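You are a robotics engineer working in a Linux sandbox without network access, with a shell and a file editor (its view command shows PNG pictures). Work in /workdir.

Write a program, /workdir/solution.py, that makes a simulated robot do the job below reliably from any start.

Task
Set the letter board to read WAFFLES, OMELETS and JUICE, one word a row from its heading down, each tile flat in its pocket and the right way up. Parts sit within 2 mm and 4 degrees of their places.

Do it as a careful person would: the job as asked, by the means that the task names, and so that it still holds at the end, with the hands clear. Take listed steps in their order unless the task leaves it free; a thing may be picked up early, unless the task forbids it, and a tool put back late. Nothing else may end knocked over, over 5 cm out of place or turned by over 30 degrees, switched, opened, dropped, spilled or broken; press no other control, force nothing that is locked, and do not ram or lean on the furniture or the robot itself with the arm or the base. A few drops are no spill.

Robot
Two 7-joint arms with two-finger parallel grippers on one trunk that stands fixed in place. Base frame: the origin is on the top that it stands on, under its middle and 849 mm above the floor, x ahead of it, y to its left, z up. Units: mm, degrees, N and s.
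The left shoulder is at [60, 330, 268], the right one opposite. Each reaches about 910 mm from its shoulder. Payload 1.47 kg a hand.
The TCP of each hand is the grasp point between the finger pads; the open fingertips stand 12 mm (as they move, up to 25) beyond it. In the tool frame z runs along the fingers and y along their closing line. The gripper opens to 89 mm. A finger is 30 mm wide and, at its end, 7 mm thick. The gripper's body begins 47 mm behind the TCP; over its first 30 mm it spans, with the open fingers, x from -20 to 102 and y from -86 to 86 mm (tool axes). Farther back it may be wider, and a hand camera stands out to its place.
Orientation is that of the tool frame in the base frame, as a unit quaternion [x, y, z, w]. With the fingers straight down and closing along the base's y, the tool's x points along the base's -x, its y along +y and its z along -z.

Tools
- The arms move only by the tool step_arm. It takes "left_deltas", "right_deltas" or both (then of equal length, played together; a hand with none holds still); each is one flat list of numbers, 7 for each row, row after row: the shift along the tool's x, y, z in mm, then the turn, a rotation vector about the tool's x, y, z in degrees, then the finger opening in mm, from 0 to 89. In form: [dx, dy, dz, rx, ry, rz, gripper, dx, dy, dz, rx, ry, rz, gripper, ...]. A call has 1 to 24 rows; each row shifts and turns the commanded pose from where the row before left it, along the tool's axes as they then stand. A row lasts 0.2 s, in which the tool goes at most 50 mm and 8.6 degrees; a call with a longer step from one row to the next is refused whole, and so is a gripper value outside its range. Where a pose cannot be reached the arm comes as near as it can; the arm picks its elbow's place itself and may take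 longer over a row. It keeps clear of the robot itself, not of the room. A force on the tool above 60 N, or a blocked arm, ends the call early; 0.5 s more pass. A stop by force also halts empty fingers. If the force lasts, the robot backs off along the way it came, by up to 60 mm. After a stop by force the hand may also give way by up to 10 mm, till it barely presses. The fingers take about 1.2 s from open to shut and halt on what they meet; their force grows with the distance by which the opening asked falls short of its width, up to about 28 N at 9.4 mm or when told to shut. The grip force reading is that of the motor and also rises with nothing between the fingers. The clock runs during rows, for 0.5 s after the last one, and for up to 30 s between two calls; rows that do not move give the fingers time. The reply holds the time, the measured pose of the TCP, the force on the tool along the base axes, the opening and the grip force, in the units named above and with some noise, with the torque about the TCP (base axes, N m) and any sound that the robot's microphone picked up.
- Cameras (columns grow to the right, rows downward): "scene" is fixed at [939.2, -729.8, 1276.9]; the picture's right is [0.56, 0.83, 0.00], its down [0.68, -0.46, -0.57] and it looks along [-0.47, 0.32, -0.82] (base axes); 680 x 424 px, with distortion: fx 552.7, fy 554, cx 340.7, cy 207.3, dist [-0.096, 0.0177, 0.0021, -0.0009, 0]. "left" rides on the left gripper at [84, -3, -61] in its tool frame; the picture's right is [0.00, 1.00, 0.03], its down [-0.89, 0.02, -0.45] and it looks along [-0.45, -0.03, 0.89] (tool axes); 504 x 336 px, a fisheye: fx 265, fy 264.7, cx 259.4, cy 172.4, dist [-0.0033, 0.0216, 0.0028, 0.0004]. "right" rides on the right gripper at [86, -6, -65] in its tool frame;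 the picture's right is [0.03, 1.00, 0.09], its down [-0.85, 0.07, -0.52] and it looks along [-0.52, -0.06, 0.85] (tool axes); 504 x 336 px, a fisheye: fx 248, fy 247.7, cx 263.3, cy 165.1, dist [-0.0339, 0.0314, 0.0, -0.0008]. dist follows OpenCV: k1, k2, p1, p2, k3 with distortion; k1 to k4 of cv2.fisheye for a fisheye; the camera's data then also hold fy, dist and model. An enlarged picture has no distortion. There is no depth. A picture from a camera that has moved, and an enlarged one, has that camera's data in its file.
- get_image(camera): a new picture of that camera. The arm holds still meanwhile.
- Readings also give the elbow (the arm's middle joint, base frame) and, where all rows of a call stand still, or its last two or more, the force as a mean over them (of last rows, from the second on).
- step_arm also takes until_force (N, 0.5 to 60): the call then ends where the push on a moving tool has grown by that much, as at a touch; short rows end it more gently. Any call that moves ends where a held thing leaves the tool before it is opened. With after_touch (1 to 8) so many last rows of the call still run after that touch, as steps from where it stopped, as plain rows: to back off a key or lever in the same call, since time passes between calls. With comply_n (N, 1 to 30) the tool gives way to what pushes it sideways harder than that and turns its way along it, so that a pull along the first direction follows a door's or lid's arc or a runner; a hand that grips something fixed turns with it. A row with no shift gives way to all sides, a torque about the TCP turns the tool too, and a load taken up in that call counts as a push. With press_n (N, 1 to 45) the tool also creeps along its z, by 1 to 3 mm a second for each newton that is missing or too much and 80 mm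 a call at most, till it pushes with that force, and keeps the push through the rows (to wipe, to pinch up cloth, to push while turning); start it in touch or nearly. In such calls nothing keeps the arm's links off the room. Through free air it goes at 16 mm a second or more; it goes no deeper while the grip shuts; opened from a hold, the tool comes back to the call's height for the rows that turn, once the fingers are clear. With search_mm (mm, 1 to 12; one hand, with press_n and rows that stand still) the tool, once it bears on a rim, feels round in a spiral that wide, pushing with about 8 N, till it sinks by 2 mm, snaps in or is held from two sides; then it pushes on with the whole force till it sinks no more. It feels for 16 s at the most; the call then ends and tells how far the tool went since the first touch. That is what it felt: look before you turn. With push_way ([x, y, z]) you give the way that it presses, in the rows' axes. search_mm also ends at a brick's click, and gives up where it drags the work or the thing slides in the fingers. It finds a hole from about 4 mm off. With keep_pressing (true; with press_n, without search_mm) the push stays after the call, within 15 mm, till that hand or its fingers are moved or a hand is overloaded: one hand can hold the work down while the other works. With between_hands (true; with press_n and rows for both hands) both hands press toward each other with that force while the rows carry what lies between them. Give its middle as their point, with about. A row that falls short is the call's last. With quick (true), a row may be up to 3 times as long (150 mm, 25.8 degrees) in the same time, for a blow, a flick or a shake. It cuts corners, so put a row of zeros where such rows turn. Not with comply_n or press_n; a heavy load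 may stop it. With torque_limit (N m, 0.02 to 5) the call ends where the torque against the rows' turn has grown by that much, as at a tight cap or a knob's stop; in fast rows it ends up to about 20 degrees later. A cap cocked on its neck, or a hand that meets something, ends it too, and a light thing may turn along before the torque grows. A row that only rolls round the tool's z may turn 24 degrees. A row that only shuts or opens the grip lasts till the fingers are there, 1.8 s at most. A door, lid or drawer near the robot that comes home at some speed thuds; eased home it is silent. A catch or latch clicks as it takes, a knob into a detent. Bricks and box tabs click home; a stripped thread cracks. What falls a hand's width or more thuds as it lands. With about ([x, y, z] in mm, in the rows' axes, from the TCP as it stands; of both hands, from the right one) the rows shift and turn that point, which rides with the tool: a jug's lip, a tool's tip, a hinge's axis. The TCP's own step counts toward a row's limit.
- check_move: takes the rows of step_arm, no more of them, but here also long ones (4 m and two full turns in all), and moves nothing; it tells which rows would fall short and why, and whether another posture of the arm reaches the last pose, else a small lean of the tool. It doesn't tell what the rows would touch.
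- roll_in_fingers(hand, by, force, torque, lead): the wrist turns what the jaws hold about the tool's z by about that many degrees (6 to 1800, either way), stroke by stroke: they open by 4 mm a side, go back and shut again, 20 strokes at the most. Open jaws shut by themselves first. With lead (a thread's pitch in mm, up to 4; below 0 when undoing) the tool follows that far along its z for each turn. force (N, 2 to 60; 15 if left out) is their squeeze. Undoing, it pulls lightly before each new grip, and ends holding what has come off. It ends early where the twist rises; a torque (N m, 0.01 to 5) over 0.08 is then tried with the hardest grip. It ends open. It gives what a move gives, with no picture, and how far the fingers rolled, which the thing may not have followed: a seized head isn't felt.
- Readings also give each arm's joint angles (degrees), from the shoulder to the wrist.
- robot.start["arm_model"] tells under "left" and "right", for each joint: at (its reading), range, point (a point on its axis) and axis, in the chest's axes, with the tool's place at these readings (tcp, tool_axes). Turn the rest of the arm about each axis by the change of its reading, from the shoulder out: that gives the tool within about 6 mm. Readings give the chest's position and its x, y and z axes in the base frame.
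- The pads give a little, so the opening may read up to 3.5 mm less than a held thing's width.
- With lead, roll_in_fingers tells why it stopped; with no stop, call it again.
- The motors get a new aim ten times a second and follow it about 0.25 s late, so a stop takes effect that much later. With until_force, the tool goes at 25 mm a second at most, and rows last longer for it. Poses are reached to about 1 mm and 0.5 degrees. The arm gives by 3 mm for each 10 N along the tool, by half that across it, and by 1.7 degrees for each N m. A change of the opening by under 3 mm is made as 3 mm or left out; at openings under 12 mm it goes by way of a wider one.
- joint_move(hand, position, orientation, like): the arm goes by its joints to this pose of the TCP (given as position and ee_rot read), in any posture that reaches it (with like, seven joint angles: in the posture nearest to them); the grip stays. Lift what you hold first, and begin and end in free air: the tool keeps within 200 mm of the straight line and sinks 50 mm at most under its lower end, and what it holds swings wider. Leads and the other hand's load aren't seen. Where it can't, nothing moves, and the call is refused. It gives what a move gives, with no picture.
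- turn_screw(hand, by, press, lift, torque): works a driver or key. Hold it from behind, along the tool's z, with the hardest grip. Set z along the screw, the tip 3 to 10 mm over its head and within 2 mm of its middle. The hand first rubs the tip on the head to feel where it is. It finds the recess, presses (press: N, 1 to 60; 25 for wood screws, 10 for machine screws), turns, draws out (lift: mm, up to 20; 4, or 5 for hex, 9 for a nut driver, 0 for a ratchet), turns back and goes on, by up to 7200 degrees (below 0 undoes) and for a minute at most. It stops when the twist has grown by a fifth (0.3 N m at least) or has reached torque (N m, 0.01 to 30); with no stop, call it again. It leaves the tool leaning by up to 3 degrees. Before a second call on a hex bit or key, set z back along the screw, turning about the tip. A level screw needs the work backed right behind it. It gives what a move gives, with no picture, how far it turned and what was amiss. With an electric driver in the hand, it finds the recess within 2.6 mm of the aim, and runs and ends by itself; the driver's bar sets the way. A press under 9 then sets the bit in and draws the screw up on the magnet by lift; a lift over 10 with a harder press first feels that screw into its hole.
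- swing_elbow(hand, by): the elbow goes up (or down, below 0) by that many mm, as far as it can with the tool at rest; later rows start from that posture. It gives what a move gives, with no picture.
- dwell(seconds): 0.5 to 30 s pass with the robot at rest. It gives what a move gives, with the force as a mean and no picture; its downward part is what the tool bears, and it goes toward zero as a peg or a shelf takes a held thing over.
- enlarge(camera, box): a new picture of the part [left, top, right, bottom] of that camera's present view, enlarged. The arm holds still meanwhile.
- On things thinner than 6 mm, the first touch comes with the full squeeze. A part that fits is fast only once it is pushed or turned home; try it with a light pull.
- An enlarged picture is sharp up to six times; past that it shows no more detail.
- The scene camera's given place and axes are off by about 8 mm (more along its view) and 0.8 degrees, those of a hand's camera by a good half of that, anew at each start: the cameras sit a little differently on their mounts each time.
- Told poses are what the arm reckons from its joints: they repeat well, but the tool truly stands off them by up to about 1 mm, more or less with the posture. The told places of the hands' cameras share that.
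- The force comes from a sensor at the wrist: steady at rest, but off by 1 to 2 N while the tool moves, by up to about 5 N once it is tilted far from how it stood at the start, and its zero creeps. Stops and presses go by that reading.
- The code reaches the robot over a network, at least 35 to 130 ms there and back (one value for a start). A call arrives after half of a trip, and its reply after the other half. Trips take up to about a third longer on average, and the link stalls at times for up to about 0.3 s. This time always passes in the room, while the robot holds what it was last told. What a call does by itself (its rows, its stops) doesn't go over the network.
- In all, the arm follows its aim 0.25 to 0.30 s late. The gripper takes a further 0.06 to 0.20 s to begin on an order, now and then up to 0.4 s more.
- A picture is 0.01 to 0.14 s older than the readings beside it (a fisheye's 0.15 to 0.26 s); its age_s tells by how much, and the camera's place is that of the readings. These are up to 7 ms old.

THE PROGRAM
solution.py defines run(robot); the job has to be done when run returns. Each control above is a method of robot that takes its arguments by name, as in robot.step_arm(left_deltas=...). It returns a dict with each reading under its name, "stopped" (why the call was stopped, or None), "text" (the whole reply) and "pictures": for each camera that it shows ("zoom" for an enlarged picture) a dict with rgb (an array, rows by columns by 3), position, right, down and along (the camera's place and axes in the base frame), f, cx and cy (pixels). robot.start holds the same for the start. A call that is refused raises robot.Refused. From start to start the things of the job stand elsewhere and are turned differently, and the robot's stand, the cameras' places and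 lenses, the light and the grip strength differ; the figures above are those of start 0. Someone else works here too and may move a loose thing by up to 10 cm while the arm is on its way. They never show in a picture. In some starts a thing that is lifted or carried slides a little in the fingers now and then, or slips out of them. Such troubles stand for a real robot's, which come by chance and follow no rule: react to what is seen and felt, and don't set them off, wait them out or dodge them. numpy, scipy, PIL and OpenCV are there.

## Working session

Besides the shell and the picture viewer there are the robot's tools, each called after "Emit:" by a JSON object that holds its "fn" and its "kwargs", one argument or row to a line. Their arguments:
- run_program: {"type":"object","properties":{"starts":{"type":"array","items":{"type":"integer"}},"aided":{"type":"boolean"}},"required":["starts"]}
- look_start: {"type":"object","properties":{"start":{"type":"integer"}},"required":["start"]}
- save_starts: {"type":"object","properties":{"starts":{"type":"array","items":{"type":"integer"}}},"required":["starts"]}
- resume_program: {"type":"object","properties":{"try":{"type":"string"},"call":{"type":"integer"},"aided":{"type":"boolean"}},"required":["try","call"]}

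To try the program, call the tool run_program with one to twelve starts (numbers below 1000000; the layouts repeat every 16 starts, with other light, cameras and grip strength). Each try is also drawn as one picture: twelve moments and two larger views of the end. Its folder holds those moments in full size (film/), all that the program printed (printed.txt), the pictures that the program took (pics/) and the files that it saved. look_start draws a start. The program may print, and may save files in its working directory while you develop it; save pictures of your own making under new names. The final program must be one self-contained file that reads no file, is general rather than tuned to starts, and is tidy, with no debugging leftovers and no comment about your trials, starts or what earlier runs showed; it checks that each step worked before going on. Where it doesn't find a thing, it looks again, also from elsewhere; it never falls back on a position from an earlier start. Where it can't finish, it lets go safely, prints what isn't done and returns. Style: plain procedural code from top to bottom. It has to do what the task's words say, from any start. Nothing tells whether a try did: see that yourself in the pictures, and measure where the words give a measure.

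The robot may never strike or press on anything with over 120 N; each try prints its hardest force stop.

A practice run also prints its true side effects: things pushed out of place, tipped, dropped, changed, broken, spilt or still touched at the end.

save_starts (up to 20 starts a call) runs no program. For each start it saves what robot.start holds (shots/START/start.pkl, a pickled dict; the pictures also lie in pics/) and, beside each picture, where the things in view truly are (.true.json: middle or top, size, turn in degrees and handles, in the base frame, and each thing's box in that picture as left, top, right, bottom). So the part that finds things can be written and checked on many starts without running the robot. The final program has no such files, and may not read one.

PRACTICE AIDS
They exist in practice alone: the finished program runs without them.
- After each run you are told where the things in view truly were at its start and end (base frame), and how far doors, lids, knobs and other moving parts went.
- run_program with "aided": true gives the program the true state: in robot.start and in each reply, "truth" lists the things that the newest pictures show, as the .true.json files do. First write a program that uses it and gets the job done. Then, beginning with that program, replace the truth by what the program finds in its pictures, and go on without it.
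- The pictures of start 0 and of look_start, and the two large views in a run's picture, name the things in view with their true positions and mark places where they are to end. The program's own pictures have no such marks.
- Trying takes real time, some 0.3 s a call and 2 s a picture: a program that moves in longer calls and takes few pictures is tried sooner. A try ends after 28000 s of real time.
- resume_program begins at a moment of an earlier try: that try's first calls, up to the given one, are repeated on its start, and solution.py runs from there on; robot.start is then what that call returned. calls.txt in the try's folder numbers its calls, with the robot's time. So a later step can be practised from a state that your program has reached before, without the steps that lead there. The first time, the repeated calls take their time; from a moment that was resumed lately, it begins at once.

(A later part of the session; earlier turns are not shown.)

```bash
cd /workdir && cat build.sh && wc -l src/*.py dev/debug.py && cat src/00_head.py src/02_arm.py
```

```text
#!/bin/bash
cd /workdir; if [ "$1" = final ]; then cat src/*.py > solution.py; else cat src/*.py dev/debug.py "$@" > solution.py; fi; python -c "import solution" && wc -l solution.py
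   23 src/00_head.py
   46 src/01_glyphs.py
  241 src/02_arm.py
  351 src/03_vision.py
  232 src/04_space.py
  252 src/05_finding.py
  213 src/06_handling.py
   65 src/07_job.py
   65 dev/debug.py
 1488 total
"""Sets a letter board: finds the board and the tiles, then seats the tiles one by one, checking each."""
import itertools
from types import SimpleNamespace

import cv2
import numpy as np
from scipy import ndimage
from scipy.optimize import least_squares
from scipy.spatial.transform import Rotation

WORDS = ("WAFFLES", "OMELETS", "JUICE")

# Proportions of the board and its tiles. The size of a unit (job.scale, about 1 mm) is measured.
TILE = np.array([32.0, 40.0])
LABEL = 0.2
POCKET = np.array([33.2, 41.2])
BOARD = np.array([340.0, 232.0])
PANEL = np.array([320.0, 212.0])
POCKETS = [(letter, 44.0 * (column - (len(word) - 1) / 2), 44.0 - 60.0 * row)
           for row, word in enumerate(WORDS) for column, letter in enumerate(word)]
# Heights in tile thicknesses (job.thick, measured): panel over table, frame over panel, depth of a pocket.
PANEL_HEIGHT, FRAME_LIP, POCKET_DEPTH = 16 / 14, 1 / 14, 5 / 14


SIDE = {"left": 1, "right": -1}
TALLEST = 300.0           # the tallest thing that is reckoned with on the table
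HIGH = 350.0              # height of the TCP that is clear of it
HEADROOM = 9.0            # least clearance under a travelling hand and its load
NARROW = 16.0             # opening at which the fingers hide little of the hand camera's view
WRIST_BEHIND = 247.0      # the wrist's middle lies this far behind the TCP
WRIST_ASIDE = 76.0        # and this far off the tool's axis, toward the shoulder
WRIST_SPAN = (118, 630)   # its easy range of distances from the shoulder
FINGERS_DOWN = np.diag([1.0, -1.0, -1.0])

job = SimpleNamespace()


# ---------------------------------------------------------------- frames
# A frame is a 4 x 4 matrix. A stance of the tool is (x, y, z, heading, pitch, roll): the heading is the way
# its camera side faces, and a positive pitch swings the fingertips to that side.

def frame(turn=np.eye(3), place=(0, 0, 0)):
    result = np.eye(4)
    result[:3, :3], result[:3, 3] = turn, place
    return result


def flat_frame(place, yaw):
    return frame(Rotation.from_euler("z", yaw, degrees=True).as_matrix(), place)


def nudge(change):
    """The frame of a shift in mm and a rotation vector in degrees."""
    return frame(cv2.Rodrigues(np.radians(change[3:6]))[0], change[:3])


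def carried(pose, points):
    return np.asarray(points, float) @ pose[:3, :3].T + pose[:3, 3]


def within(pose, points):
    return (np.asarray(points, float) - pose[:3, 3]) @ pose[:3, :3]


def yaw_of(pose):
    return np.degrees(np.arctan2(pose[1, 0], pose[0, 0]))


def tilt_of(pose):
    return np.degrees(np.arccos(np.clip(pose[2, 2], -1, 1)))


def wrap(angle):
    return (angle + 180) % 360 - 180


def length(vectors):
    return np.linalg.norm(vectors, axis=-1)


def lattice(xs, ys, zs):
    return np.stack(np.meshgrid(xs, ys, zs, indexing="ij"), axis=-1).reshape(-1, 3).astype(float)


def tool_turns(stances):
    angles = np.asarray(stances, float)[..., 3:] * [1, -1, 1]
    return Rotation.from_euler("ZYX", angles, degrees=True).as_matrix() @ FINGERS_DOWN


def tool_frame(stance):
    return frame(tool_turns(stance), stance[:3])


def bearing(hand, place):
    away = np.asarray(place, float)[..., :2] - job.shoulder[hand][:2]
    return np.degrees(np.arctan2(away[..., 1], away[..., 0]))


def stance_of(hand, poses, twist=0.0):
    """The stances of tool frames, wound so that the wrist's twist is nearest to the given one."""
    heading, pitch, roll = Rotation.from_matrix(poses[..., :3, :3] @ FINGERS_DOWN).as_euler("ZYX", degrees=True).T
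    middle = bearing(hand, poses[..., :3, 3]) + twist
    return np.array([*poses[..., :3, 3].T, middle + wrap(heading - middle), -pitch, roll]).T


def stance_near(hand, pose):
    """The stance of a tool frame close to the present one."""
    return stance_of(hand, pose, job.aim[hand][3] - bearing(hand, job.aim[hand]))


def polar_stance(hand, outward, radius, height, pitch=0.0):
    angle = SIDE[hand] * outward
    x, y = job.shoulder[hand][:2] + radius * np.array([np.cos(np.radians(angle)), np.sin(np.radians(angle))])
    return np.array([x, y, height, angle, pitch, 0.0])


def raised(stance, by):
    return stance + np.array([0, 0, by, 0, 0, 0])


def at_height(stance, height):
    return raised(stance, height - stance[2])


# ---------------------------------------------------------------- moving the arms

def command(control, **arguments):
    """Calls a control of the robot, keeps its readings and tells why it stopped, if it did."""
    reply = getattr(job.robot, control)(**arguments)
    job.reading.update(reply)
    return reply["stopped"]


def measured(hand):
    return frame(Rotation.from_quat(job.reading[hand + "_ee_rot"]).as_matrix(), job.reading[hand + "_position"])


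def stance_now(hand):
    return stance_of(hand, measured(hand), SIDE[hand] * job.reading[hand + "_joint angles"][6])


def finger_reach(opening):
    """How far the fingertips stand beyond the TCP; they swing on links as they shut."""
    return np.interp(opening, [0, 28, 40, 50, 60, 70, 89], [24.5, 24.8, 23.8, 22.5, 20.6, 18.3, 12.0])


def rows_along(start, stances, opening, stride, twist=8.0, rests=0):
    """Rows for step_arm that lead through the stances, with so many still rows after each."""
    rows = []
    for end in stances:
        count = int(np.ceil(max(length((end - start)[:3]) / stride, np.abs(end - start)[3:].sum() / twist, 1e-9)))
        poses = [tool_frame(stance) for stance in np.linspace(start, end, count + 1)]
        for before, after in zip(poses, poses[1:]):
            step = np.linalg.inv(before) @ after
            rows.append([*step[:3, 3], *Rotation.from_matrix(step[:3, :3]).as_rotvec(degrees=True), opening])
        rows += [[0, 0, 0, 0, 0, 0, opening]] * rests
        start = end
    return np.array(rows, float)


def move(hand, *stances, opening=None, stride=45.0, rests=1, **guards):
    """Leads the tool through the stances. Tells why it didn't get there, or None if it did."""
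    if opening is not None:
        job.opening[hand] = float(np.clip(opening, 0, 89))
    rows = rows_along(job.aim[hand], stances, job.opening[hand], stride, rests=rests)
    moving = np.abs(rows[:, :6]).max() > 0.01
    for part in np.array_split(rows, -(-len(rows) // 24)):
        stopped = command("step_arm", **{hand + "_deltas": part.ravel().tolist()}, **guards)
        if stopped:
            job.aim[hand] = stance_now(hand)
            return stopped
    miss = stance_now(hand) - stances[-1]
    miss[3] = wrap(miss[3])
    if length(miss[:3]) > 5 or length(miss[3:]) > 3:
        job.aim[hand] = stance_now(hand)
        return "the arm fell short"
    # Rows are relative, so in free air the readings slowly correct the reckoned aim.
    job.aim[hand] = stances[-1] + (0.25 * miss if moving and not guards else 0)
    return None


def set_fingers(hand, opening):
    """Opens or shuts the fingers with the arm at rest, and tells the width at which they end."""
    move(hand, job.aim[hand], opening=opening)
    return job.reading[hand + "_gripper_width"]


def can_follow(hand, stances, opening):
    rows = rows_along(job.aim[hand], stances, opening, stride=1000.0, twist=75.0)
    try:
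        return "short" not in job.robot.check_move(**{hand + "_deltas": rows.ravel().tolist()})["text"]
    except job.robot.Refused:
        return False


# ---------------------------------------------------------------- cameras

def as_view(camera, picture):
    axes = Rotation.from_matrix(np.array([picture["right"], picture["down"], picture["along"]]).T).as_matrix()
    return SimpleNamespace(camera=camera, rgb=np.ascontiguousarray(picture["rgb"], np.uint8),
                           told=frame(axes, picture["position"]), model=picture.get("model"),
                           opening=job.reading.get(camera + "_gripper_width"),
                           dist=picture.get("dist"), centre=np.array([picture["cx"], picture["cy"]]),
                           focal=np.array([picture["f"], picture.get("fy", picture["f"])]))


def eye_of(view):
    """The camera's frame: as told, with the calibrated correction for how it sits on its mount."""
    return view.told @ job.mount[view.camera]


def project(view, points, eye=None):
    local = within(eye_of(view) if eye is None else eye, points)
    flat = local[..., :2] / np.maximum(local[..., 2:], 1e-3)
    radius = length(flat)[..., None] + 1e-9
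    if view.model == "fisheye":
        angle = np.arctan(radius)
        flat = flat / radius * angle * np.polyval([*view.dist[::-1], 1], angle ** 2)
    elif view.dist is not None:
        k1, k2, p1, p2, k3 = view.dist
        near = flat * np.minimum(1, 1 / radius)
        square = np.minimum(radius, 1) ** 2
        flat = flat * (np.polyval([k3, k2, k1, 1], square) + 2 * near @ [[p2], [p1]]) + square * [p2, p1]
    return flat * view.focal + view.centre


def on_level(view, pixels, height):
    """Where the rays of an enlarged picture's pixels meet a level plane; far off for those that don't."""
    eye = eye_of(view)
    rays = np.insert((np.asarray(pixels, float) - view.centre) / view.focal, 2, 1, axis=-1) @ eye[:3, :3].T
    return eye[:3, 3] + rays * (height - eye[2, 3]) / np.minimum(rays[..., 2:], -0.05)


def in_picture(view, pixels, margin=0):
    return np.all((pixels >= margin) & (pixels <= np.array(view.rgb.shape[1::-1]) - 1 - margin), axis=-1)


def sample(image, pixels, smooth=cv2.INTER_LINEAR):
    return cv2.remap(image, np.clip(pixels, -9, 9999).astype(np.float32), None, smooth)


def snapshot(camera):
    return as_view(camera, job.robot.get_image(camera=camera)["pictures"][camera])


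def enlarged(hand, box):
    return as_view(hand, job.robot.enlarge(camera=hand, box=[int(edge) for edge in box])["pictures"]["zoom"])


def close_up(hand, points):
    """An enlarged picture of the part of the hand camera's view that holds the points."""
    lens = job.lens[hand]
    size = np.array(lens.rgb.shape[1::-1])
    pixels = project(lens, points, measured(hand) @ job.bracket[hand] @ job.mount[hand])
    low = np.clip(pixels.min(axis=0), 0, size - 60)
    return enlarged(hand, [*low, *np.clip(pixels.max(axis=0), low + 60, size)])


def sweep(hand):
    """The hand camera's whole view in six overlapping enlarged pictures."""
    height, width = job.lens[hand].rgb.shape[:2]
    side = 0.57 * height
    return [enlarged(hand, [left, top, left + side, top + side])
            for top in (0, height - side) for left in np.linspace(0.03 * width, 0.97 * width - side, 3)]
```

```bash
cd /workdir && cat src/03_vision.py src/04_space.py
```

```text
# ---------------------------------------------------------------- fitting models to edges

def brightness(view):
    return np.log(view.rgb.astype(np.float32).mean(axis=2) + 60)


def redness(view):
    shades = np.log(view.rgb.astype(np.float32) + 30)
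    return 2 + 0.5 * (shades[..., 0] - shades[..., 2])


def outline(corners, spacing, inset=0.0):
    """Points along a polygon, each with the unit normal to the right of its side."""
    edges = []
    for start, end in zip(corners, np.roll(corners, -1, axis=0)):
        size = length(end - start)
        along = (end - start) / size
        count = int(round((size - 2 * inset) / spacing))
        for step in range(count):
            point = start + along * (inset + (step + 0.5) * (size - 2 * inset) / count)
            edges.append([*point, 0, along[1], -along[0], 0])
    return np.array(edges)


def rectangle(size):
    return np.array([[-1, -1], [1, -1], [1, 1], [-1, 1]]) * np.asarray(size) / 2


def edge_pixels(view, eye, pose, scale, edges):
    """Where a model's edge points show in a picture, and their normals there."""
    points, normals = edges[:, :3] * scale, edges[:, 3:]
    probes = np.stack([points, points + 0.1 * normals, points + np.cross([0, 0, 0.1], normals)])
    pixels, outward, onward = project(view, carried(pose, probes), eye)
    across = (onward - pixels)[:, ::-1] * [1, -1]
    across *= (np.sign(np.sum(across * (outward - pixels), axis=1)) / (length(across) + 1e-12))[:, None]
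    return pixels, across


def edge_offsets(view, image, pixels, across, reach):
    """How far along each normal the image rises most steeply, and whether it clearly does."""
    steps = np.arange(-np.ceil(2 * reach) - 4, np.ceil(2 * reach) + 5) / 2
    lines = pixels[:, None] + across[:, None] * steps[:, None]
    beside = across[:, None, ::-1] * [1, -1]
    profile = np.mean([sample(image, lines + shift * beside, cv2.INTER_CUBIC) for shift in (-2, -1, 0, 1, 2)], axis=0)
    slope = 2 * ndimage.gaussian_filter1d(profile, 1.5, axis=1, order=1)
    peak = 4 + np.argmax((slope * np.exp(-0.5 * (steps / reach) ** 2))[:, 4:-4], axis=1)
    before, top, after = (slope[np.arange(len(peak)), peak + shift] for shift in (-1, 0, 1))
    clear = (top > before) & (top > after) & (top > 0.012) & in_picture(view, pixels, reach + 4)
    return steps[peak] + 0.25 * np.clip((after - before) / (2 * top - before - after + 1e-9), -1, 1), clear


def fit_edges(layers, place_edges, spread, reaches):
    """Fits the parameters of a model to edges in pictures, starting from zero, with a prior of the given spread.

    layers lists (view, image, pixels per mm); place_edges(parameters) gives (pixels, normals) for each layer.
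    Returns the parameters and, for each layer, the share of its edge points that were found on the model.
    """
    spread = np.append(spread, 0.5)     # the last parameter is the bias of blurred edges, in pixels
    values = np.zeros(len(spread))
    for reach in reaches:
        placed = place_edges(values[:-1])
        found = [edge_offsets(view, image, pixels + values[-1] * across, across, max(1.5, reach * zoom))
                 for (view, image, zoom), (pixels, across) in zip(layers, placed)]
        offsets, clear = (np.concatenate(column) for column in zip(*found))
        pixels, across = (np.concatenate(column) for column in zip(*placed))
        zooms = np.concatenate([np.full(len(edges[0]), layer[2]) for layer, edges in zip(layers, placed)])
        slopes = np.ones((len(offsets), len(spread)))
        for index, step in enumerate(0.01 * np.eye(len(spread) - 1)):
            shifted = np.concatenate([edges[0] for edges in place_edges(values[:-1] + step)])
            slopes[:, index] = np.sum((shifted - pixels) * across, axis=1) / 0.01
        slopes[~clear] = 0
        misses = offsets
        for softness in (1.0, 0.5, 0.3, 0.2, 0.2):
            noise = softness * np.maximum(1.5, reach * zooms)
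            weighted = slopes.T * clear / (noise ** 2 + misses ** 2) / 4
            change = np.linalg.solve(weighted @ slopes + np.diag(spread ** -2), weighted @ offsets - values / spread ** 2)
            misses = offsets - slopes @ change
        values = values + change
    on_model = clear & (np.abs(misses) < np.maximum(0.7, 0.3 * zooms))
    ends = np.cumsum([len(edges[0]) for edges in placed])[:-1]
    return values[:-1], [part.mean() for part in np.split(on_model, ends)]


def zoom_at(view, place):
    """Pixels per mm at a place in the picture."""
    eye = eye_of(view)
    return length(project(view, place + eye[:3, 0]) - project(view, place))


def top_view(view, low, high, height, cell):
    """The picture laid flat on a level plane, indexed by x and y; black where it shows nothing."""
    xs, ys = np.meshgrid(np.arange(low[0], high[0], cell), np.arange(low[1], high[1], cell), indexing="ij")
    return sample(view.rgb, project(view, np.stack([xs, ys, np.full_like(xs, height)], axis=-1)))


# ---------------------------------------------------------------- the board
# Its frame lies in the middle of the blue panel's face, with x along the rows and y toward the heading.

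WORK_LOW, WORK_HIGH = np.array([-160.0, -880.0]), np.array([920.0, 880.0])
POCKET_EDGES = [outline(rectangle(POCKET) + (x, y), 3.5, 2.5) for _, x, y in POCKETS]
PANEL_EDGES = outline(rectangle(PANEL), 6.0, 5.0)


def pocket_frame(index, board):
    """Where the face of a tile lies when it is seated in this pocket."""
    _, x, y = POCKETS[index]
    return board @ frame(place=(x * job.scale, y * job.scale, (1 - POCKET_DEPTH) * job.thick))


def hidden(view, points, boxes):
    """Which points are out of the picture, or behind one of the boxes, given as (frame, low, high)."""
    covered = ~in_picture(view, project(view, points), 6)
    for pose, low, high in boxes:
        start = within(pose, points)
        toward = within(pose, eye_of(view)[:3, 3]) - start + 1e-9
        first, second = (low - start) / toward, (high - start) / toward
        enter, leave = np.minimum(first, second).max(axis=1), np.maximum(first, second).min(axis=1)
        covered |= (enter < leave) & (leave > 0) & (enter < 1)
    return covered


def tile_box(pose, margin=0.0):
    half = TILE * job.scale / 2 + margin
    return pose, np.array([*-half, -job.thick]), np.array([*half, margin])


def finger_boxes(view):
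    tool, half = view.told @ np.linalg.inv(job.bracket[view.camera]), view.opening / 2
    return [(tool, np.array([-18, low, -70]), np.array([18, low + 21, finger_reach(view.opening) + 2]))
            for low in (half - 3, -half - 18)]


def board_edges(view, board, scale, boxes):
    """The pockets' rims and the panel's border as far as they show in a view, each as (image, edges)."""
    border = PANEL_EDGES.copy()
    facing = np.sum((within(board, eye_of(view)[:3, 3]) - border[:, :3] * scale) * border[:, 3:], axis=1) > 0
    border[facing, 2] = FRAME_LIP * job.thick / scale
    rims = [edges for index, edges in enumerate(POCKET_EDGES) if index not in job.seated]
    boxes = [*boxes, *finger_boxes(view), *(tile_box(pocket_frame(index, board), 2) for index in job.seated)]
    parts = []
    for edges, channel in ((np.reshape(rims, (-1, 6)), brightness), (border, redness)):
        edges = edges[~hidden(view, carried(board, edges[:, :3] * scale), boxes)]
        if len(edges) >= 8:
            parts.append((channel(view), edges))
    return parts


def best_shift(view, board, scale, parts, span):
    """The shift of the board, in its plane and toward the camera, that lays most of its edges on steps in the image."""
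    sight = within(board, eye_of(view)[:3, 3]) - np.concatenate([edges[:, :3] for _, edges in parts]).mean(axis=0) * scale
    steps = np.linspace(-span, span, 1 + 2 * int(span / 2))
    shifts = lattice(steps, steps, np.linspace(-span, span, 7)) @ [[1, 0, 0], [0, 1, 0], sight / sight[2]]
    score = np.zeros(len(shifts))
    for image, edges in parts:
        points, normals = edges[::3, :3] * scale + shifts[:, None], edges[::3, 3:]
        inner, outer = (sample(image, project(view, carried(board, points + side * normals))) for side in (-2, 2))
        score += np.clip((outer - inner) * (inner > 0) * (outer > 0), -0.06, 0.06).sum(axis=1)
    return shifts[np.argmax(score)]


def fit_board(view, board, scale, span, spread, boxes=()):
    """Finds the board in one view, up to span mm from the given frame, and tells what share of its edges fit."""
    parts = board_edges(view, board, scale, boxes)
    if span and parts:
        board = board @ frame(place=best_shift(view, board, scale, parts, span))
    for reaches in ((5, 4, 3, 2), (1.5, 0.8, 0.5)):
        parts = board_edges(view, board, scale, boxes)
        if sum(len(edges) for _, edges in parts) < 30:
            return SimpleNamespace(pose=board, share=0.0)
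        points = np.concatenate([edges[:, :3] for _, edges in parts])
        zoom = zoom_at(view, carried(board, points.mean(axis=0) * scale))

        def place_edges(values):
            return [edge_pixels(view, eye_of(view), board @ nudge(values), scale, edges) for _, edges in parts]

        values, shares = fit_edges([(view, image, zoom) for image, _ in parts], place_edges, spread, reaches)
        board = board @ nudge(values)
    return SimpleNamespace(pose=board, share=np.average(shares, weights=[len(edges) for _, edges in parts]),
                           view=view, points=points, pixels=project(view, carried(board, points * scale)))


def board_guesses(view, height):
    """Frames and scales of blue rectangles of the panel's shape, turned both ways round."""
    cell = 3.0
    flat = np.log(cv2.blur(top_view(view, WORK_LOW, WORK_HIGH, height, cell), (2, 2)).astype(np.float32) + 10)
    blueness = flat[..., 2] - (flat[..., 0] + 2 * flat[..., 1]) / 3
    found = []
    for level in (0.45, 0.35, 0.25, 0.15, 0.07):
        mask = cv2.morphologyEx((blueness > level).astype(np.uint8), cv2.MORPH_OPEN, np.ones((2, 2)))
        for contour in cv2.findContours(mask, cv2.RETR_EXTERNAL, cv2.CHAIN_APPROX_SIMPLE)[0]:
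            middle, sides, angle = cv2.minAreaRect(np.ascontiguousarray(contour[..., ::-1]))
            scales = (np.sort(sides)[::-1] + 1) * cell / PANEL
            filled = cv2.contourArea(cv2.convexHull(contour)) / max(np.prod(sides), 1)
            if 0.7 < scales.mean() < 1.4 and abs(scales[0] / scales[1] - 1) < 0.08 and filled > 0.85:
                place = (*(WORK_LOW + cell * np.array(middle)), height)
                found.append((filled, place, angle + (0 if sides[0] > sides[1] else 90), scales.mean()))
    return [(flat_frame(place, yaw + half_turn), scale)
            for _, place, yaw, scale in sorted(found)[-2:] for half_turn in (0, 180)]


def spot_board(view, height, known_scale=None):
    """The fit of the board in a view that shows its whole panel, wherever it lies, or None.

    One view can't tell size from distance: unless the scale is known, the panel is taken to lie at that height.
    """
    fits = [(fit_board(view, board, scale, 0, [20, 20, 20, 0.7, 0.7, 5]), scale)
            for board, scale in board_guesses(view, height)]
    fit, scale = max(fits, key=lambda pair: pair[0].share, default=(None, None))
    if fit is None or fit.share < 0.5:
        return None
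    eye, place = eye_of(view)[:3, 3], fit.pose[:3, 3]
    fit.scale = known_scale or scale * (eye[2] - height) / (eye[2] - place[2])
    fit.pose = flat_frame(eye + (place - eye) * fit.scale / scale, yaw_of(fit.pose))
    return fit


def solve_mount(hand, fits, height, doubt):
    """Finds how the hand's camera sits on its mount, with the board's frame and scale, from fits in several views.

    Returns by how many pixels the views then still disagree.
    """
    def unpack(values):
        return nudge(values[:6]), flat_frame(values[6:9], values[9]), values[10]

    def misses(values):
        mount, board, scale = unpack(values)
        seen = [project(fit.view, carried(board, fit.points[::7] * scale), fit.view.told @ mount) - fit.pixels[::7]
                for fit in fits]
        return [*np.concatenate(seen).ravel() / 4, *values[:6] / [5, 5, 10, 0.6, 0.6, 0.6], (values[8] - height) / doubt]

    start = [0, 0, 0, 0, 0, 0, *job.board[:3, 3], yaw_of(job.board), job.scale]
    result = least_squares(misses, start, loss="soft_l1", x_scale="jac")
    job.mount[hand], job.board, job.scale = unpack(result.x)
    return 4 * np.percentile(np.abs(result.fun), 95)


# ---------------------------------------------------------------- the tiles
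# A tile's frame lies in the middle of its lettered face, with y toward the top of the letter.

INK = {letter: [np.array([pair.split(",") for pair in loop.split()], float) / 10 for loop in text.split("|")]
       for letter, text in GLYPHS.items()}
INK_EDGES = {letter: np.concatenate([outline(loop, 0.9, 0.15) for loop in loops]) + [0, 0, LABEL, 0, 0, 0]
             for letter, loops in INK.items()}
REVERSIBLE = "IO"     # letters that look the same upside down
CLOSE_ZOOM = 2.2      # pixels per mm from which a picture tells a tile's height and tilt
CLOSE_SPREAD, FAR_SPREAD = [10, 10, 15, 15, 15, 10], [5, 5, 3, 3, 3, 10]
FACE_EDGES = outline(rectangle(TILE)[::-1], 1.2, 1.5)
FACE_GRID = lattice(np.linspace(-14.5, 14.5, 59), np.linspace(-18, 18, 73), [0]).reshape(59, 73, 3)
DISC = np.array([point for point in lattice(*[np.arange(-17.6, 17.7, 0.8)] * 2, [0]) if length(point) < 17.7])


def ink_at(letter, points):
    """How dark the letter's face is at these points, slightly blurred."""
    face = np.zeros((500, 500), np.float32)
    cv2.fillPoly(face, [np.round(loop * 10 + 250).astype(np.int32) for loop in INK[letter]], 1.0)
    return sample(cv2.GaussianBlur(face, (0, 0), 3.5), points[..., :2].reshape(-1, points.shape[-2], 2) * 10 + 250)


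def standard(values, mask=1.0):
    """The values on a mask with zero mean and unit length, so that their dot product is a correlation."""
    mask = np.broadcast_to(mask, np.broadcast_shapes(np.shape(mask), values.shape))
    values = (values - np.sum(values * mask, axis=-1, keepdims=True) / mask.sum(axis=-1, keepdims=True)) * mask
    return values / (length(values)[..., None] + 1e-9)


def letter_patterns():
    """For each letter: its face, its ink's centre, and its looks about that centre at every turn."""
    patterns = {}
    for letter in INK:
        face = ink_at(letter, FACE_GRID).ravel()
        centre = face @ FACE_GRID.reshape(-1, 3) / face.sum()
        yaws = np.arange(0, 360, 6)
        points = np.array([within(flat_frame((0, 0, 0), yaw), DISC) + centre for yaw in yaws])
        masks = np.all(np.abs(points[..., :2]) < TILE / 2 - 1, axis=-1).astype(np.float32)
        patterns[letter] = SimpleNamespace(face=standard(face), centre=centre, yaws=yaws, masks=masks,
                                           looks=standard(ink_at(letter, points), masks))
    return patterns


PATTERNS = letter_patterns()


def ink_blots(view, height):
    """Places on a level plane where the picture shows a letter-sized dark blot on a light ground."""
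< truncated lines 287-299 >
...tedComponentsWithStats(((grey < level * ground) & (ground > 60)).astype(np.uint8))
        for (_, _, width, depth, area), centre in zip(stats, centres):
            place = np.array([*(low + cell * centre[::-1]), height])
            if 200 < area < 1100 and 26 < max(width, depth) < 62 and all(length(place - other) > 1.5 for other in blots):
                blots.append(place)
    return blots


def letter_guesses(view, image, blot):
    """The likeliest letters and frames of a tile whose ink is centred on the blot."""
    patch = -sample(image, project(view, blot + DISC * job.scale)[None])[0]
    patch -= patch.mean()
    guesses = []
    for letter, pattern in PATTERNS.items():
        spread = pattern.masks @ patch ** 2 - (pattern.masks @ patch) ** 2 / pattern.masks.sum(axis=1)
        scores = pattern.looks @ patch / np.sqrt(np.maximum(spread, 1e-6))
        peaks = np.flatnonzero(scores == ndimage.maximum_filter1d(scores, 15, mode="wrap"))
        guesses += [(scores[peak], letter, pattern.yaws[peak]) for peak in peaks]
    guesses.sort(reverse=True)
    return [(letter, flat_frame(blot, yaw) @ frame(place=-PATTERNS[letter].centre * job.scale))
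            for score, letter, yaw in guesses[:4] if score > max(0.55, guesses[0][0] - 0.15)]


def fit_tile(view, image, letter, pose, spread, reaches=(2.0, 1.2, 0.6, 0.3)):
    """Refines a tile's frame on the edges of its letter and its contour, and scores how well the letter matches."""
    eye, zoom = eye_of(view), zoom_at(view, pose[:3, 3])
    contour = FACE_EDGES[~hidden(view, carried(pose, FACE_EDGES[:, :3] * job.scale), finger_boxes(view))]
    parts = [edges for edges in (INK_EDGES[letter], contour) if len(edges)]

    def place_edges(values):
        return [edge_pixels(view, eye, pose @ nudge(values), job.scale, edges) for edges in parts]

    values, shares = fit_edges([(view, image, zoom)] * len(parts), place_edges, spread, reaches)
    pose = pose @ nudge(values)
    pixels = project(view, carried(pose, FACE_GRID * job.scale))
    darkness = cv2.morphologyEx(cv2.GaussianBlur(sample(image, pixels), (0, 0), 0.5), cv2.MORPH_BLACKHAT, np.ones((15, 15)))
    match = standard(darkness.ravel()) @ PATTERNS[letter].face
    return SimpleNamespace(letter=letter, pose=pose, match=match, shares=shares, zoom=zoom,
                           whole=in_picture(view, pixels).all())


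def read_tiles(view, height):
    """The tiles that an enlarged picture shows with their faces near the given height."""
    image, tiles = brightness(view), []
    for blot in ink_blots(view, height):
        if any(length(project(view, blot) - project(view, tile.pose[:3, 3])) < 8 * tile.zoom for tile in tiles):
            continue
        spread = CLOSE_SPREAD if zoom_at(view, blot) > CLOSE_ZOOM else FAR_SPREAD
        fits = [fit_tile(view, image, letter, pose, spread) for letter, pose in letter_guesses(view, image, blot)]
        fits = [fit for fit in fits if fit.whole and fit.match > 0.88 and fit.shares[0] > 0.7]
        if fits:
            tiles.append(max(fits, key=lambda fit: fit.match))
    return tiles


# ---------------------------------------------------------------- what is in the way
# A relief holds the height of whatever stands on each cell of the work area.

def corners_of(pose, size):
    return carried(pose, np.insert(rectangle(size), 2, 0, axis=1))


def flat_relief(height, cell):
    return np.full(np.round((WORK_HIGH - WORK_LOW) / cell).astype(int), height, np.float32)


def cells_of(relief, points):
    spots = np.round((points[..., :2] - WORK_LOW) / (WORK_HIGH - WORK_LOW) * relief.shape).astype(np.int32)
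    return np.clip(spots, 0, np.array(relief.shape, np.int32) - 1)


def stamp(relief, points, height):
    """Writes a height over the convex hull of the points."""
    cv2.fillConvexPoly(relief, cv2.convexHull(np.ascontiguousarray(cells_of(relief, points)[:, ::-1])), float(height))


def depth_in(relief, points):
    """How far the points lie under the relief's surface."""
    spots = cells_of(relief, points)
    return relief[spots[..., 0], spots[..., 1]] - points[..., 2]


def disc(radius):
    return cv2.getStructuringElement(cv2.MORPH_ELLIPSE, (2 * radius + 1,) * 2)


def ground_relief(without=None):
    """The relief of the table, the board and the tiles, with a small margin round each."""
    ground = flat_relief(job.table, 1.0)
    stamp(ground, corners_of(job.board, BOARD * job.scale + 4), job.board[2, 3] - 1.5)
    poses = [pocket_frame(index, job.board) for index in job.seated]
    poses += [tile.pose for tile in job.tiles if tile is not without]
    for pose in sorted(poses, key=lambda pose: pose[2, 3]):
        corners = corners_of(pose, TILE * job.scale + 3)
        stamp(ground, corners, corners[:, 2].max())
    return ground


def judge_table(views, places, work):
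    """Lays the views flat on the table and tells where each shows bare table (below 0) or something else (above 0).

    Returns these verdicts with their cameras' places, the extent of the table's top, and where that is bare.
    """
    around = cv2.dilate(work, disc(16)) > cv2.dilate(work, disc(5))
    eyes, looks, glaring = [], [], []
    for view in views:
        flat = sample(view.rgb, project(view, places.reshape(*work.shape, 3)))
        shades = np.log(cv2.GaussianBlur(flat + np.float32(10), (0, 0), 0.7))
        tints = np.dstack([shades[..., ::2] - shades[..., 1:2], shades[..., 1]])
        shown = ~hidden(view, places, finger_boxes(view)).reshape(work.shape)
        shown = cv2.morphologyEx(shown.astype(np.uint8), cv2.MORPH_OPEN, disc(12)) > 0
        if np.sum(shown & around) > 500:
            eyes.append(eye_of(view)[:3, 3])
            looks.append(np.ma.array(tints - np.median(tints[shown & around], axis=0), mask=np.dstack([~shown] * 3)))
            glaring.append(cv2.dilate(cv2.erode(shades.max(axis=2), disc(2)), disc(5)) > np.log(225))
    looks = np.ma.stack(looks)
    shown = ~looks.mask[..., 0]
    bare = shown & (length(looks.data / [0.075, 0.06, 0.9]) < 1)
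    # Patches of sunlight glare, and lie at the same place in every view.
    steady = shown & (length((looks - np.ma.median(looks, axis=0)).data / [0.07, 0.05, 0.25]) < 1)
    sunlit = steady & ~bare & glaring & (2 * steady.sum(axis=0) > shown.sum(axis=0))
    mostly_bare = (2 * bare.sum(axis=0) > shown.sum(axis=0)).astype(np.uint8)
    _, patches = cv2.connectedComponents(cv2.morphologyEx(mostly_bare, cv2.MORPH_OPEN, disc(2)))
    free = np.isin(patches, patches[around]) & (patches > 0) | (cv2.dilate(work, disc(4)) > 0)
    top = np.zeros_like(work)
    stamp(top, places[free.ravel()], 1)
    top = cv2.erode(top, disc(3))
    verdicts = (shown & ~bare & ~sunlit) * (top > cv2.dilate(work, disc(2))) - 2.5 * bare - 1.5 * sunlit
    return list(zip(eyes, verdicts.astype(np.float32))), top, free


def map_table(views, board):
    """Maps the other things on the table by carving away all space through which bare table is seen.

    Also lists the bare spots where a tile can be put down. board is the board's frame in these views.
    """
    cell = 4.0
    places = lattice(*(np.arange(low, high, cell) for low, high in zip(WORK_LOW, WORK_HIGH)), [job.table])
    work = flat_relief(0, cell)
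    for pose, size in [(board, BOARD), *((tile.pose, TILE) for tile in job.tiles)]:
        stamp(work, corners_of(pose, size * job.scale), 1)
    verdicts, top, free = judge_table(views, places, work)
    robot_gaps = robot_gap(places[:, None]).reshape(work.shape)
    suspect = (top > cv2.dilate(work, disc(4))) & (robot_gaps > 90)
    standing, heights = np.zeros(work.shape, bool), flat_relief(0, cell)
    for height in np.arange(20, TALLEST, 10):
        votes = flat_relief(0, cell)
        for eye, verdict in verdicts:
            ratio = (eye[2] - job.table) / max(eye[2] - job.table - height, 1)
            column, row = (1 - ratio) * (eye[1::-1] - WORK_LOW[::-1]) / cell
            votes += cv2.warpAffine(verdict, np.array([[ratio, 0, column], [0, ratio, row]]), work.shape[::-1],
                                    flags=cv2.INTER_LINEAR | cv2.WARP_INVERSE_MAP)
        standing = suspect & (standing & (votes >= 0) | (votes >= 2) & (height <= 60))
        heights[standing] = min(1.1 * height + 20, TALLEST)
    heights = cv2.dilate(heights, disc(5)) * (1 - cv2.dilate(work, disc(7)))
    job.obstacles = heights + np.float32(job.table)
    roomy = cv2.erode(free.astype(np.uint8), disc(12)) & (cv2.dilate(heights, disc(22)) < 50) & (robot_gaps > 140)
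    job.spots = places.reshape(*work.shape, 3)[::5, ::5][roomy[::5, ::5] > 0]


def free_spots(ground):
    """The bare spots with no tile or board near, those closest to the board first."""
    around = lattice(*[np.linspace(-48, 48, 7)] * 2, [3])
    spots = job.spots[depth_in(ground, job.spots[:, None] + around).max(axis=1) < 0]
    return spots[np.argsort(length(spots - job.board[:3, 3]))]


# Points on the gripper's links, camera bracket, plug box, body and wrist, in the tool frame.
HAND_BODY = np.vstack([lattice([-20, 0, 20], np.linspace(-82, 82, 8), [-47, -77]),
                       lattice([42, 64, 86, 106], [-20, 0, 20], [-48, -90]),
                       lattice([-62, -42], [-12, 12], [-47, -105]),
                       lattice([-42, 0, 42], [-60, -20, 20, 60], [-77, -150]),
                       lattice([-32, 0, 32], [-32, 0, 32], [-195, -240, -290])])


def hand_points(opening, reach):
    section = ((0, reach), (7, reach), (8.5, reach - 10), (11, reach - 20), (20, -15), (40, -32))
    fingers = [(x, side * (opening / 2 + out), z) for x in np.linspace(-15, 15, 5) for side in (-1, 1) for out, z in section]
    return np.vstack([fingers, HAND_BODY])


def points_at(stances, points):
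    return points @ np.swapaxes(tool_turns(stances), -1, -2) + stances[..., None, :3]


def robot_gap(points):
    """The least distance of each set of points from the arms' pedestals and from the mast between them."""
    pedestal = np.interp(points[..., 2], [0, 3, 20, 28, 150, 200], [65, 58, 58, 52, 52, 98])
    mast = np.interp(points[..., 2], [45, 55, 110, 130], [46, 14, 14, 6])
    gaps = [length(points[..., :2] - shoulder[:2]) - pedestal for shoulder in job.shoulder.values()]
    return np.min([*gaps, length(points[..., :2]) - mast], axis=(0, -1))


def hindrance(points, ground):
    """A cost for each set of points that grows as it runs into the ground, other things or the robot."""
    return (150 * np.sqrt(np.sum(depth_in(ground, points) > 0, axis=-1))
            + 25 * np.sqrt(np.sum(depth_in(job.obstacles, points) > 0, axis=-1))
            + 0.5 * np.maximum(22 - robot_gap(points), 0) ** 2)


def strain(hand, stances):
    """A cost for stances at which the arm is stretched or folded too far, or its wrist is wound up."""
    along = tool_turns(stances)[..., 2]
    wrist = stances[..., :3] - WRIST_BEHIND * along
    ahead = np.sum((wrist - job.shoulder[hand]) * along, axis=-1)
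    span = np.hypot(ahead, length(wrist - job.shoulder[hand] - ahead[..., None] * along) - WRIST_ASIDE)
    twist = np.abs(stances[..., 3] - bearing(hand, wrist))
    return 8 * np.abs(span - np.clip(span, *WRIST_SPAN)) + 3 * np.maximum(twist - 155, 0)


# ---------------------------------------------------------------- travelling

def routes(hand, goal, opening):
    """Ways to a stance that lead over or round everything known, the easiest first."""
    start = job.aim[hand]
    if length((goal - start)[:3]) < 30 and length((goal - start)[3:]) < 20:
        return [[start, at_height(goal, max(start[2], goal[2])), goal]]
    points = hand_points(opening, finger_reach(0))
    if job.load and job.load.hand == hand:
        underside = lattice(*(np.linspace(-0.5, 0.5, 3) * side for side in TILE * job.scale), [-job.thick])
        points = np.vstack([points, carried(job.load.pose, underside)])
    detours = lattice(*[np.linspace(-210, 210, 7)] * 2, [0, 0.5, 1])
    bends = start + (goal - start) * detours[:, 2:]
    bends[:, :3] = (start + goal)[:3] / 2 + detours * [1, 1, 0]
    sloping = np.concatenate([np.linspace(start, bends, 12, endpoint=False, axis=1),
                              np.linspace(bends, goal, 13, axis=1)], axis=1)
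    paths = np.concatenate([sloping, sloping])
    paths[:len(sloping), :, 2] = max(start[2], goal[2])
    swept = points_at(paths.reshape(-1, 6), points).reshape(*paths.shape[:2], -1, 3)
    lifts = np.maximum(depth_in(ground_relief(), swept), depth_in(job.obstacles, swept)).max(axis=2) + HEADROOM
    lifts = ndimage.maximum_filter1d(np.maximum(lifts, 0), 7, axis=1)[:, ::3]
    paths, swept = paths[:, ::3], swept[:, ::3]
    paths[..., 2] += lifts
    swept[..., 2] += lifts[..., None]
    costs = (length(np.diff(paths[..., :3], axis=1)).sum(axis=1) + 2 * lifts.max(axis=1)
             + strain(hand, paths.reshape(-1, 6)).reshape(lifts.shape).sum(axis=1)
             + 0.2 * np.sum(np.maximum(40 - robot_gap(swept), 0) ** 2, axis=1)
             + np.tile(np.abs(detours[:, 2] - 0.5), 2) * 20 + np.repeat([0, abs(start[2] - goal[2])], len(sloping)))
    return [[*paths[index], goal] for index in np.argsort(costs)[[0, 2, 5, 10, 18, 30]]]


def follow(hand, route, opening):
    """Goes up, across and down along a route. Tells why it didn't arrive, or None if it did."""
    stopped = move(hand, route[0]) if route[0][2] > job.aim[hand][2] + 1 else None
    return stopped or move(hand, *route[1:-1], opening=opening, rests=0) or move(hand, route[-1], stride=30, rests=2)


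def travel(hand, goal, opening=None):
    """Takes the hand to a stance by a clear way, and tells whether it got there."""
    opening = job.opening[hand] if opening is None else opening
    for route in routes(hand, goal, opening):
        if can_follow(hand, route, opening):
            return not follow(hand, route, opening)
    return False


def rise(hand):
    """Takes the hand up to the clear height, drawing it in or out to where the arm is at ease."""
    now = job.aim[hand]
    if now[2] < HIGH - 5:
        radius = length(now[:2] - job.shoulder[hand][:2])
        top = polar_stance(hand, SIDE[hand] * bearing(hand, now), np.clip(radius, 330, 600), HIGH)
        top[3] = now[3]
        move(hand, top)


def park(hand):
    """Puts the hand high on its own side, with the elbow up and the wrist untwisted."""
    rest = polar_stance(hand, 35, 400, HIGH + 60)
    if length(job.aim[hand] - rest) < 5:
        return
    if job.aim[hand][2] < HIGH - 5 and not travel(hand, rest):
        rise(hand)
    try:
        command("joint_move", hand=hand, position=rest[:3].tolist(), like=[-35, -25, 0, 114, 0, 91, 0],
                orientation=Rotation.from_matrix(tool_turns(rest)).as_quat().tolist())
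        job.aim[hand] = rest if length(stance_now(hand) - rest) < 3 else stance_now(hand)
    except job.robot.Refused:
        travel(hand, rest)


def take_turn(hand):
    """Gets the other hand out of the way."""
    park("left" if hand == "right" else "right")
    job.hand = hand
```

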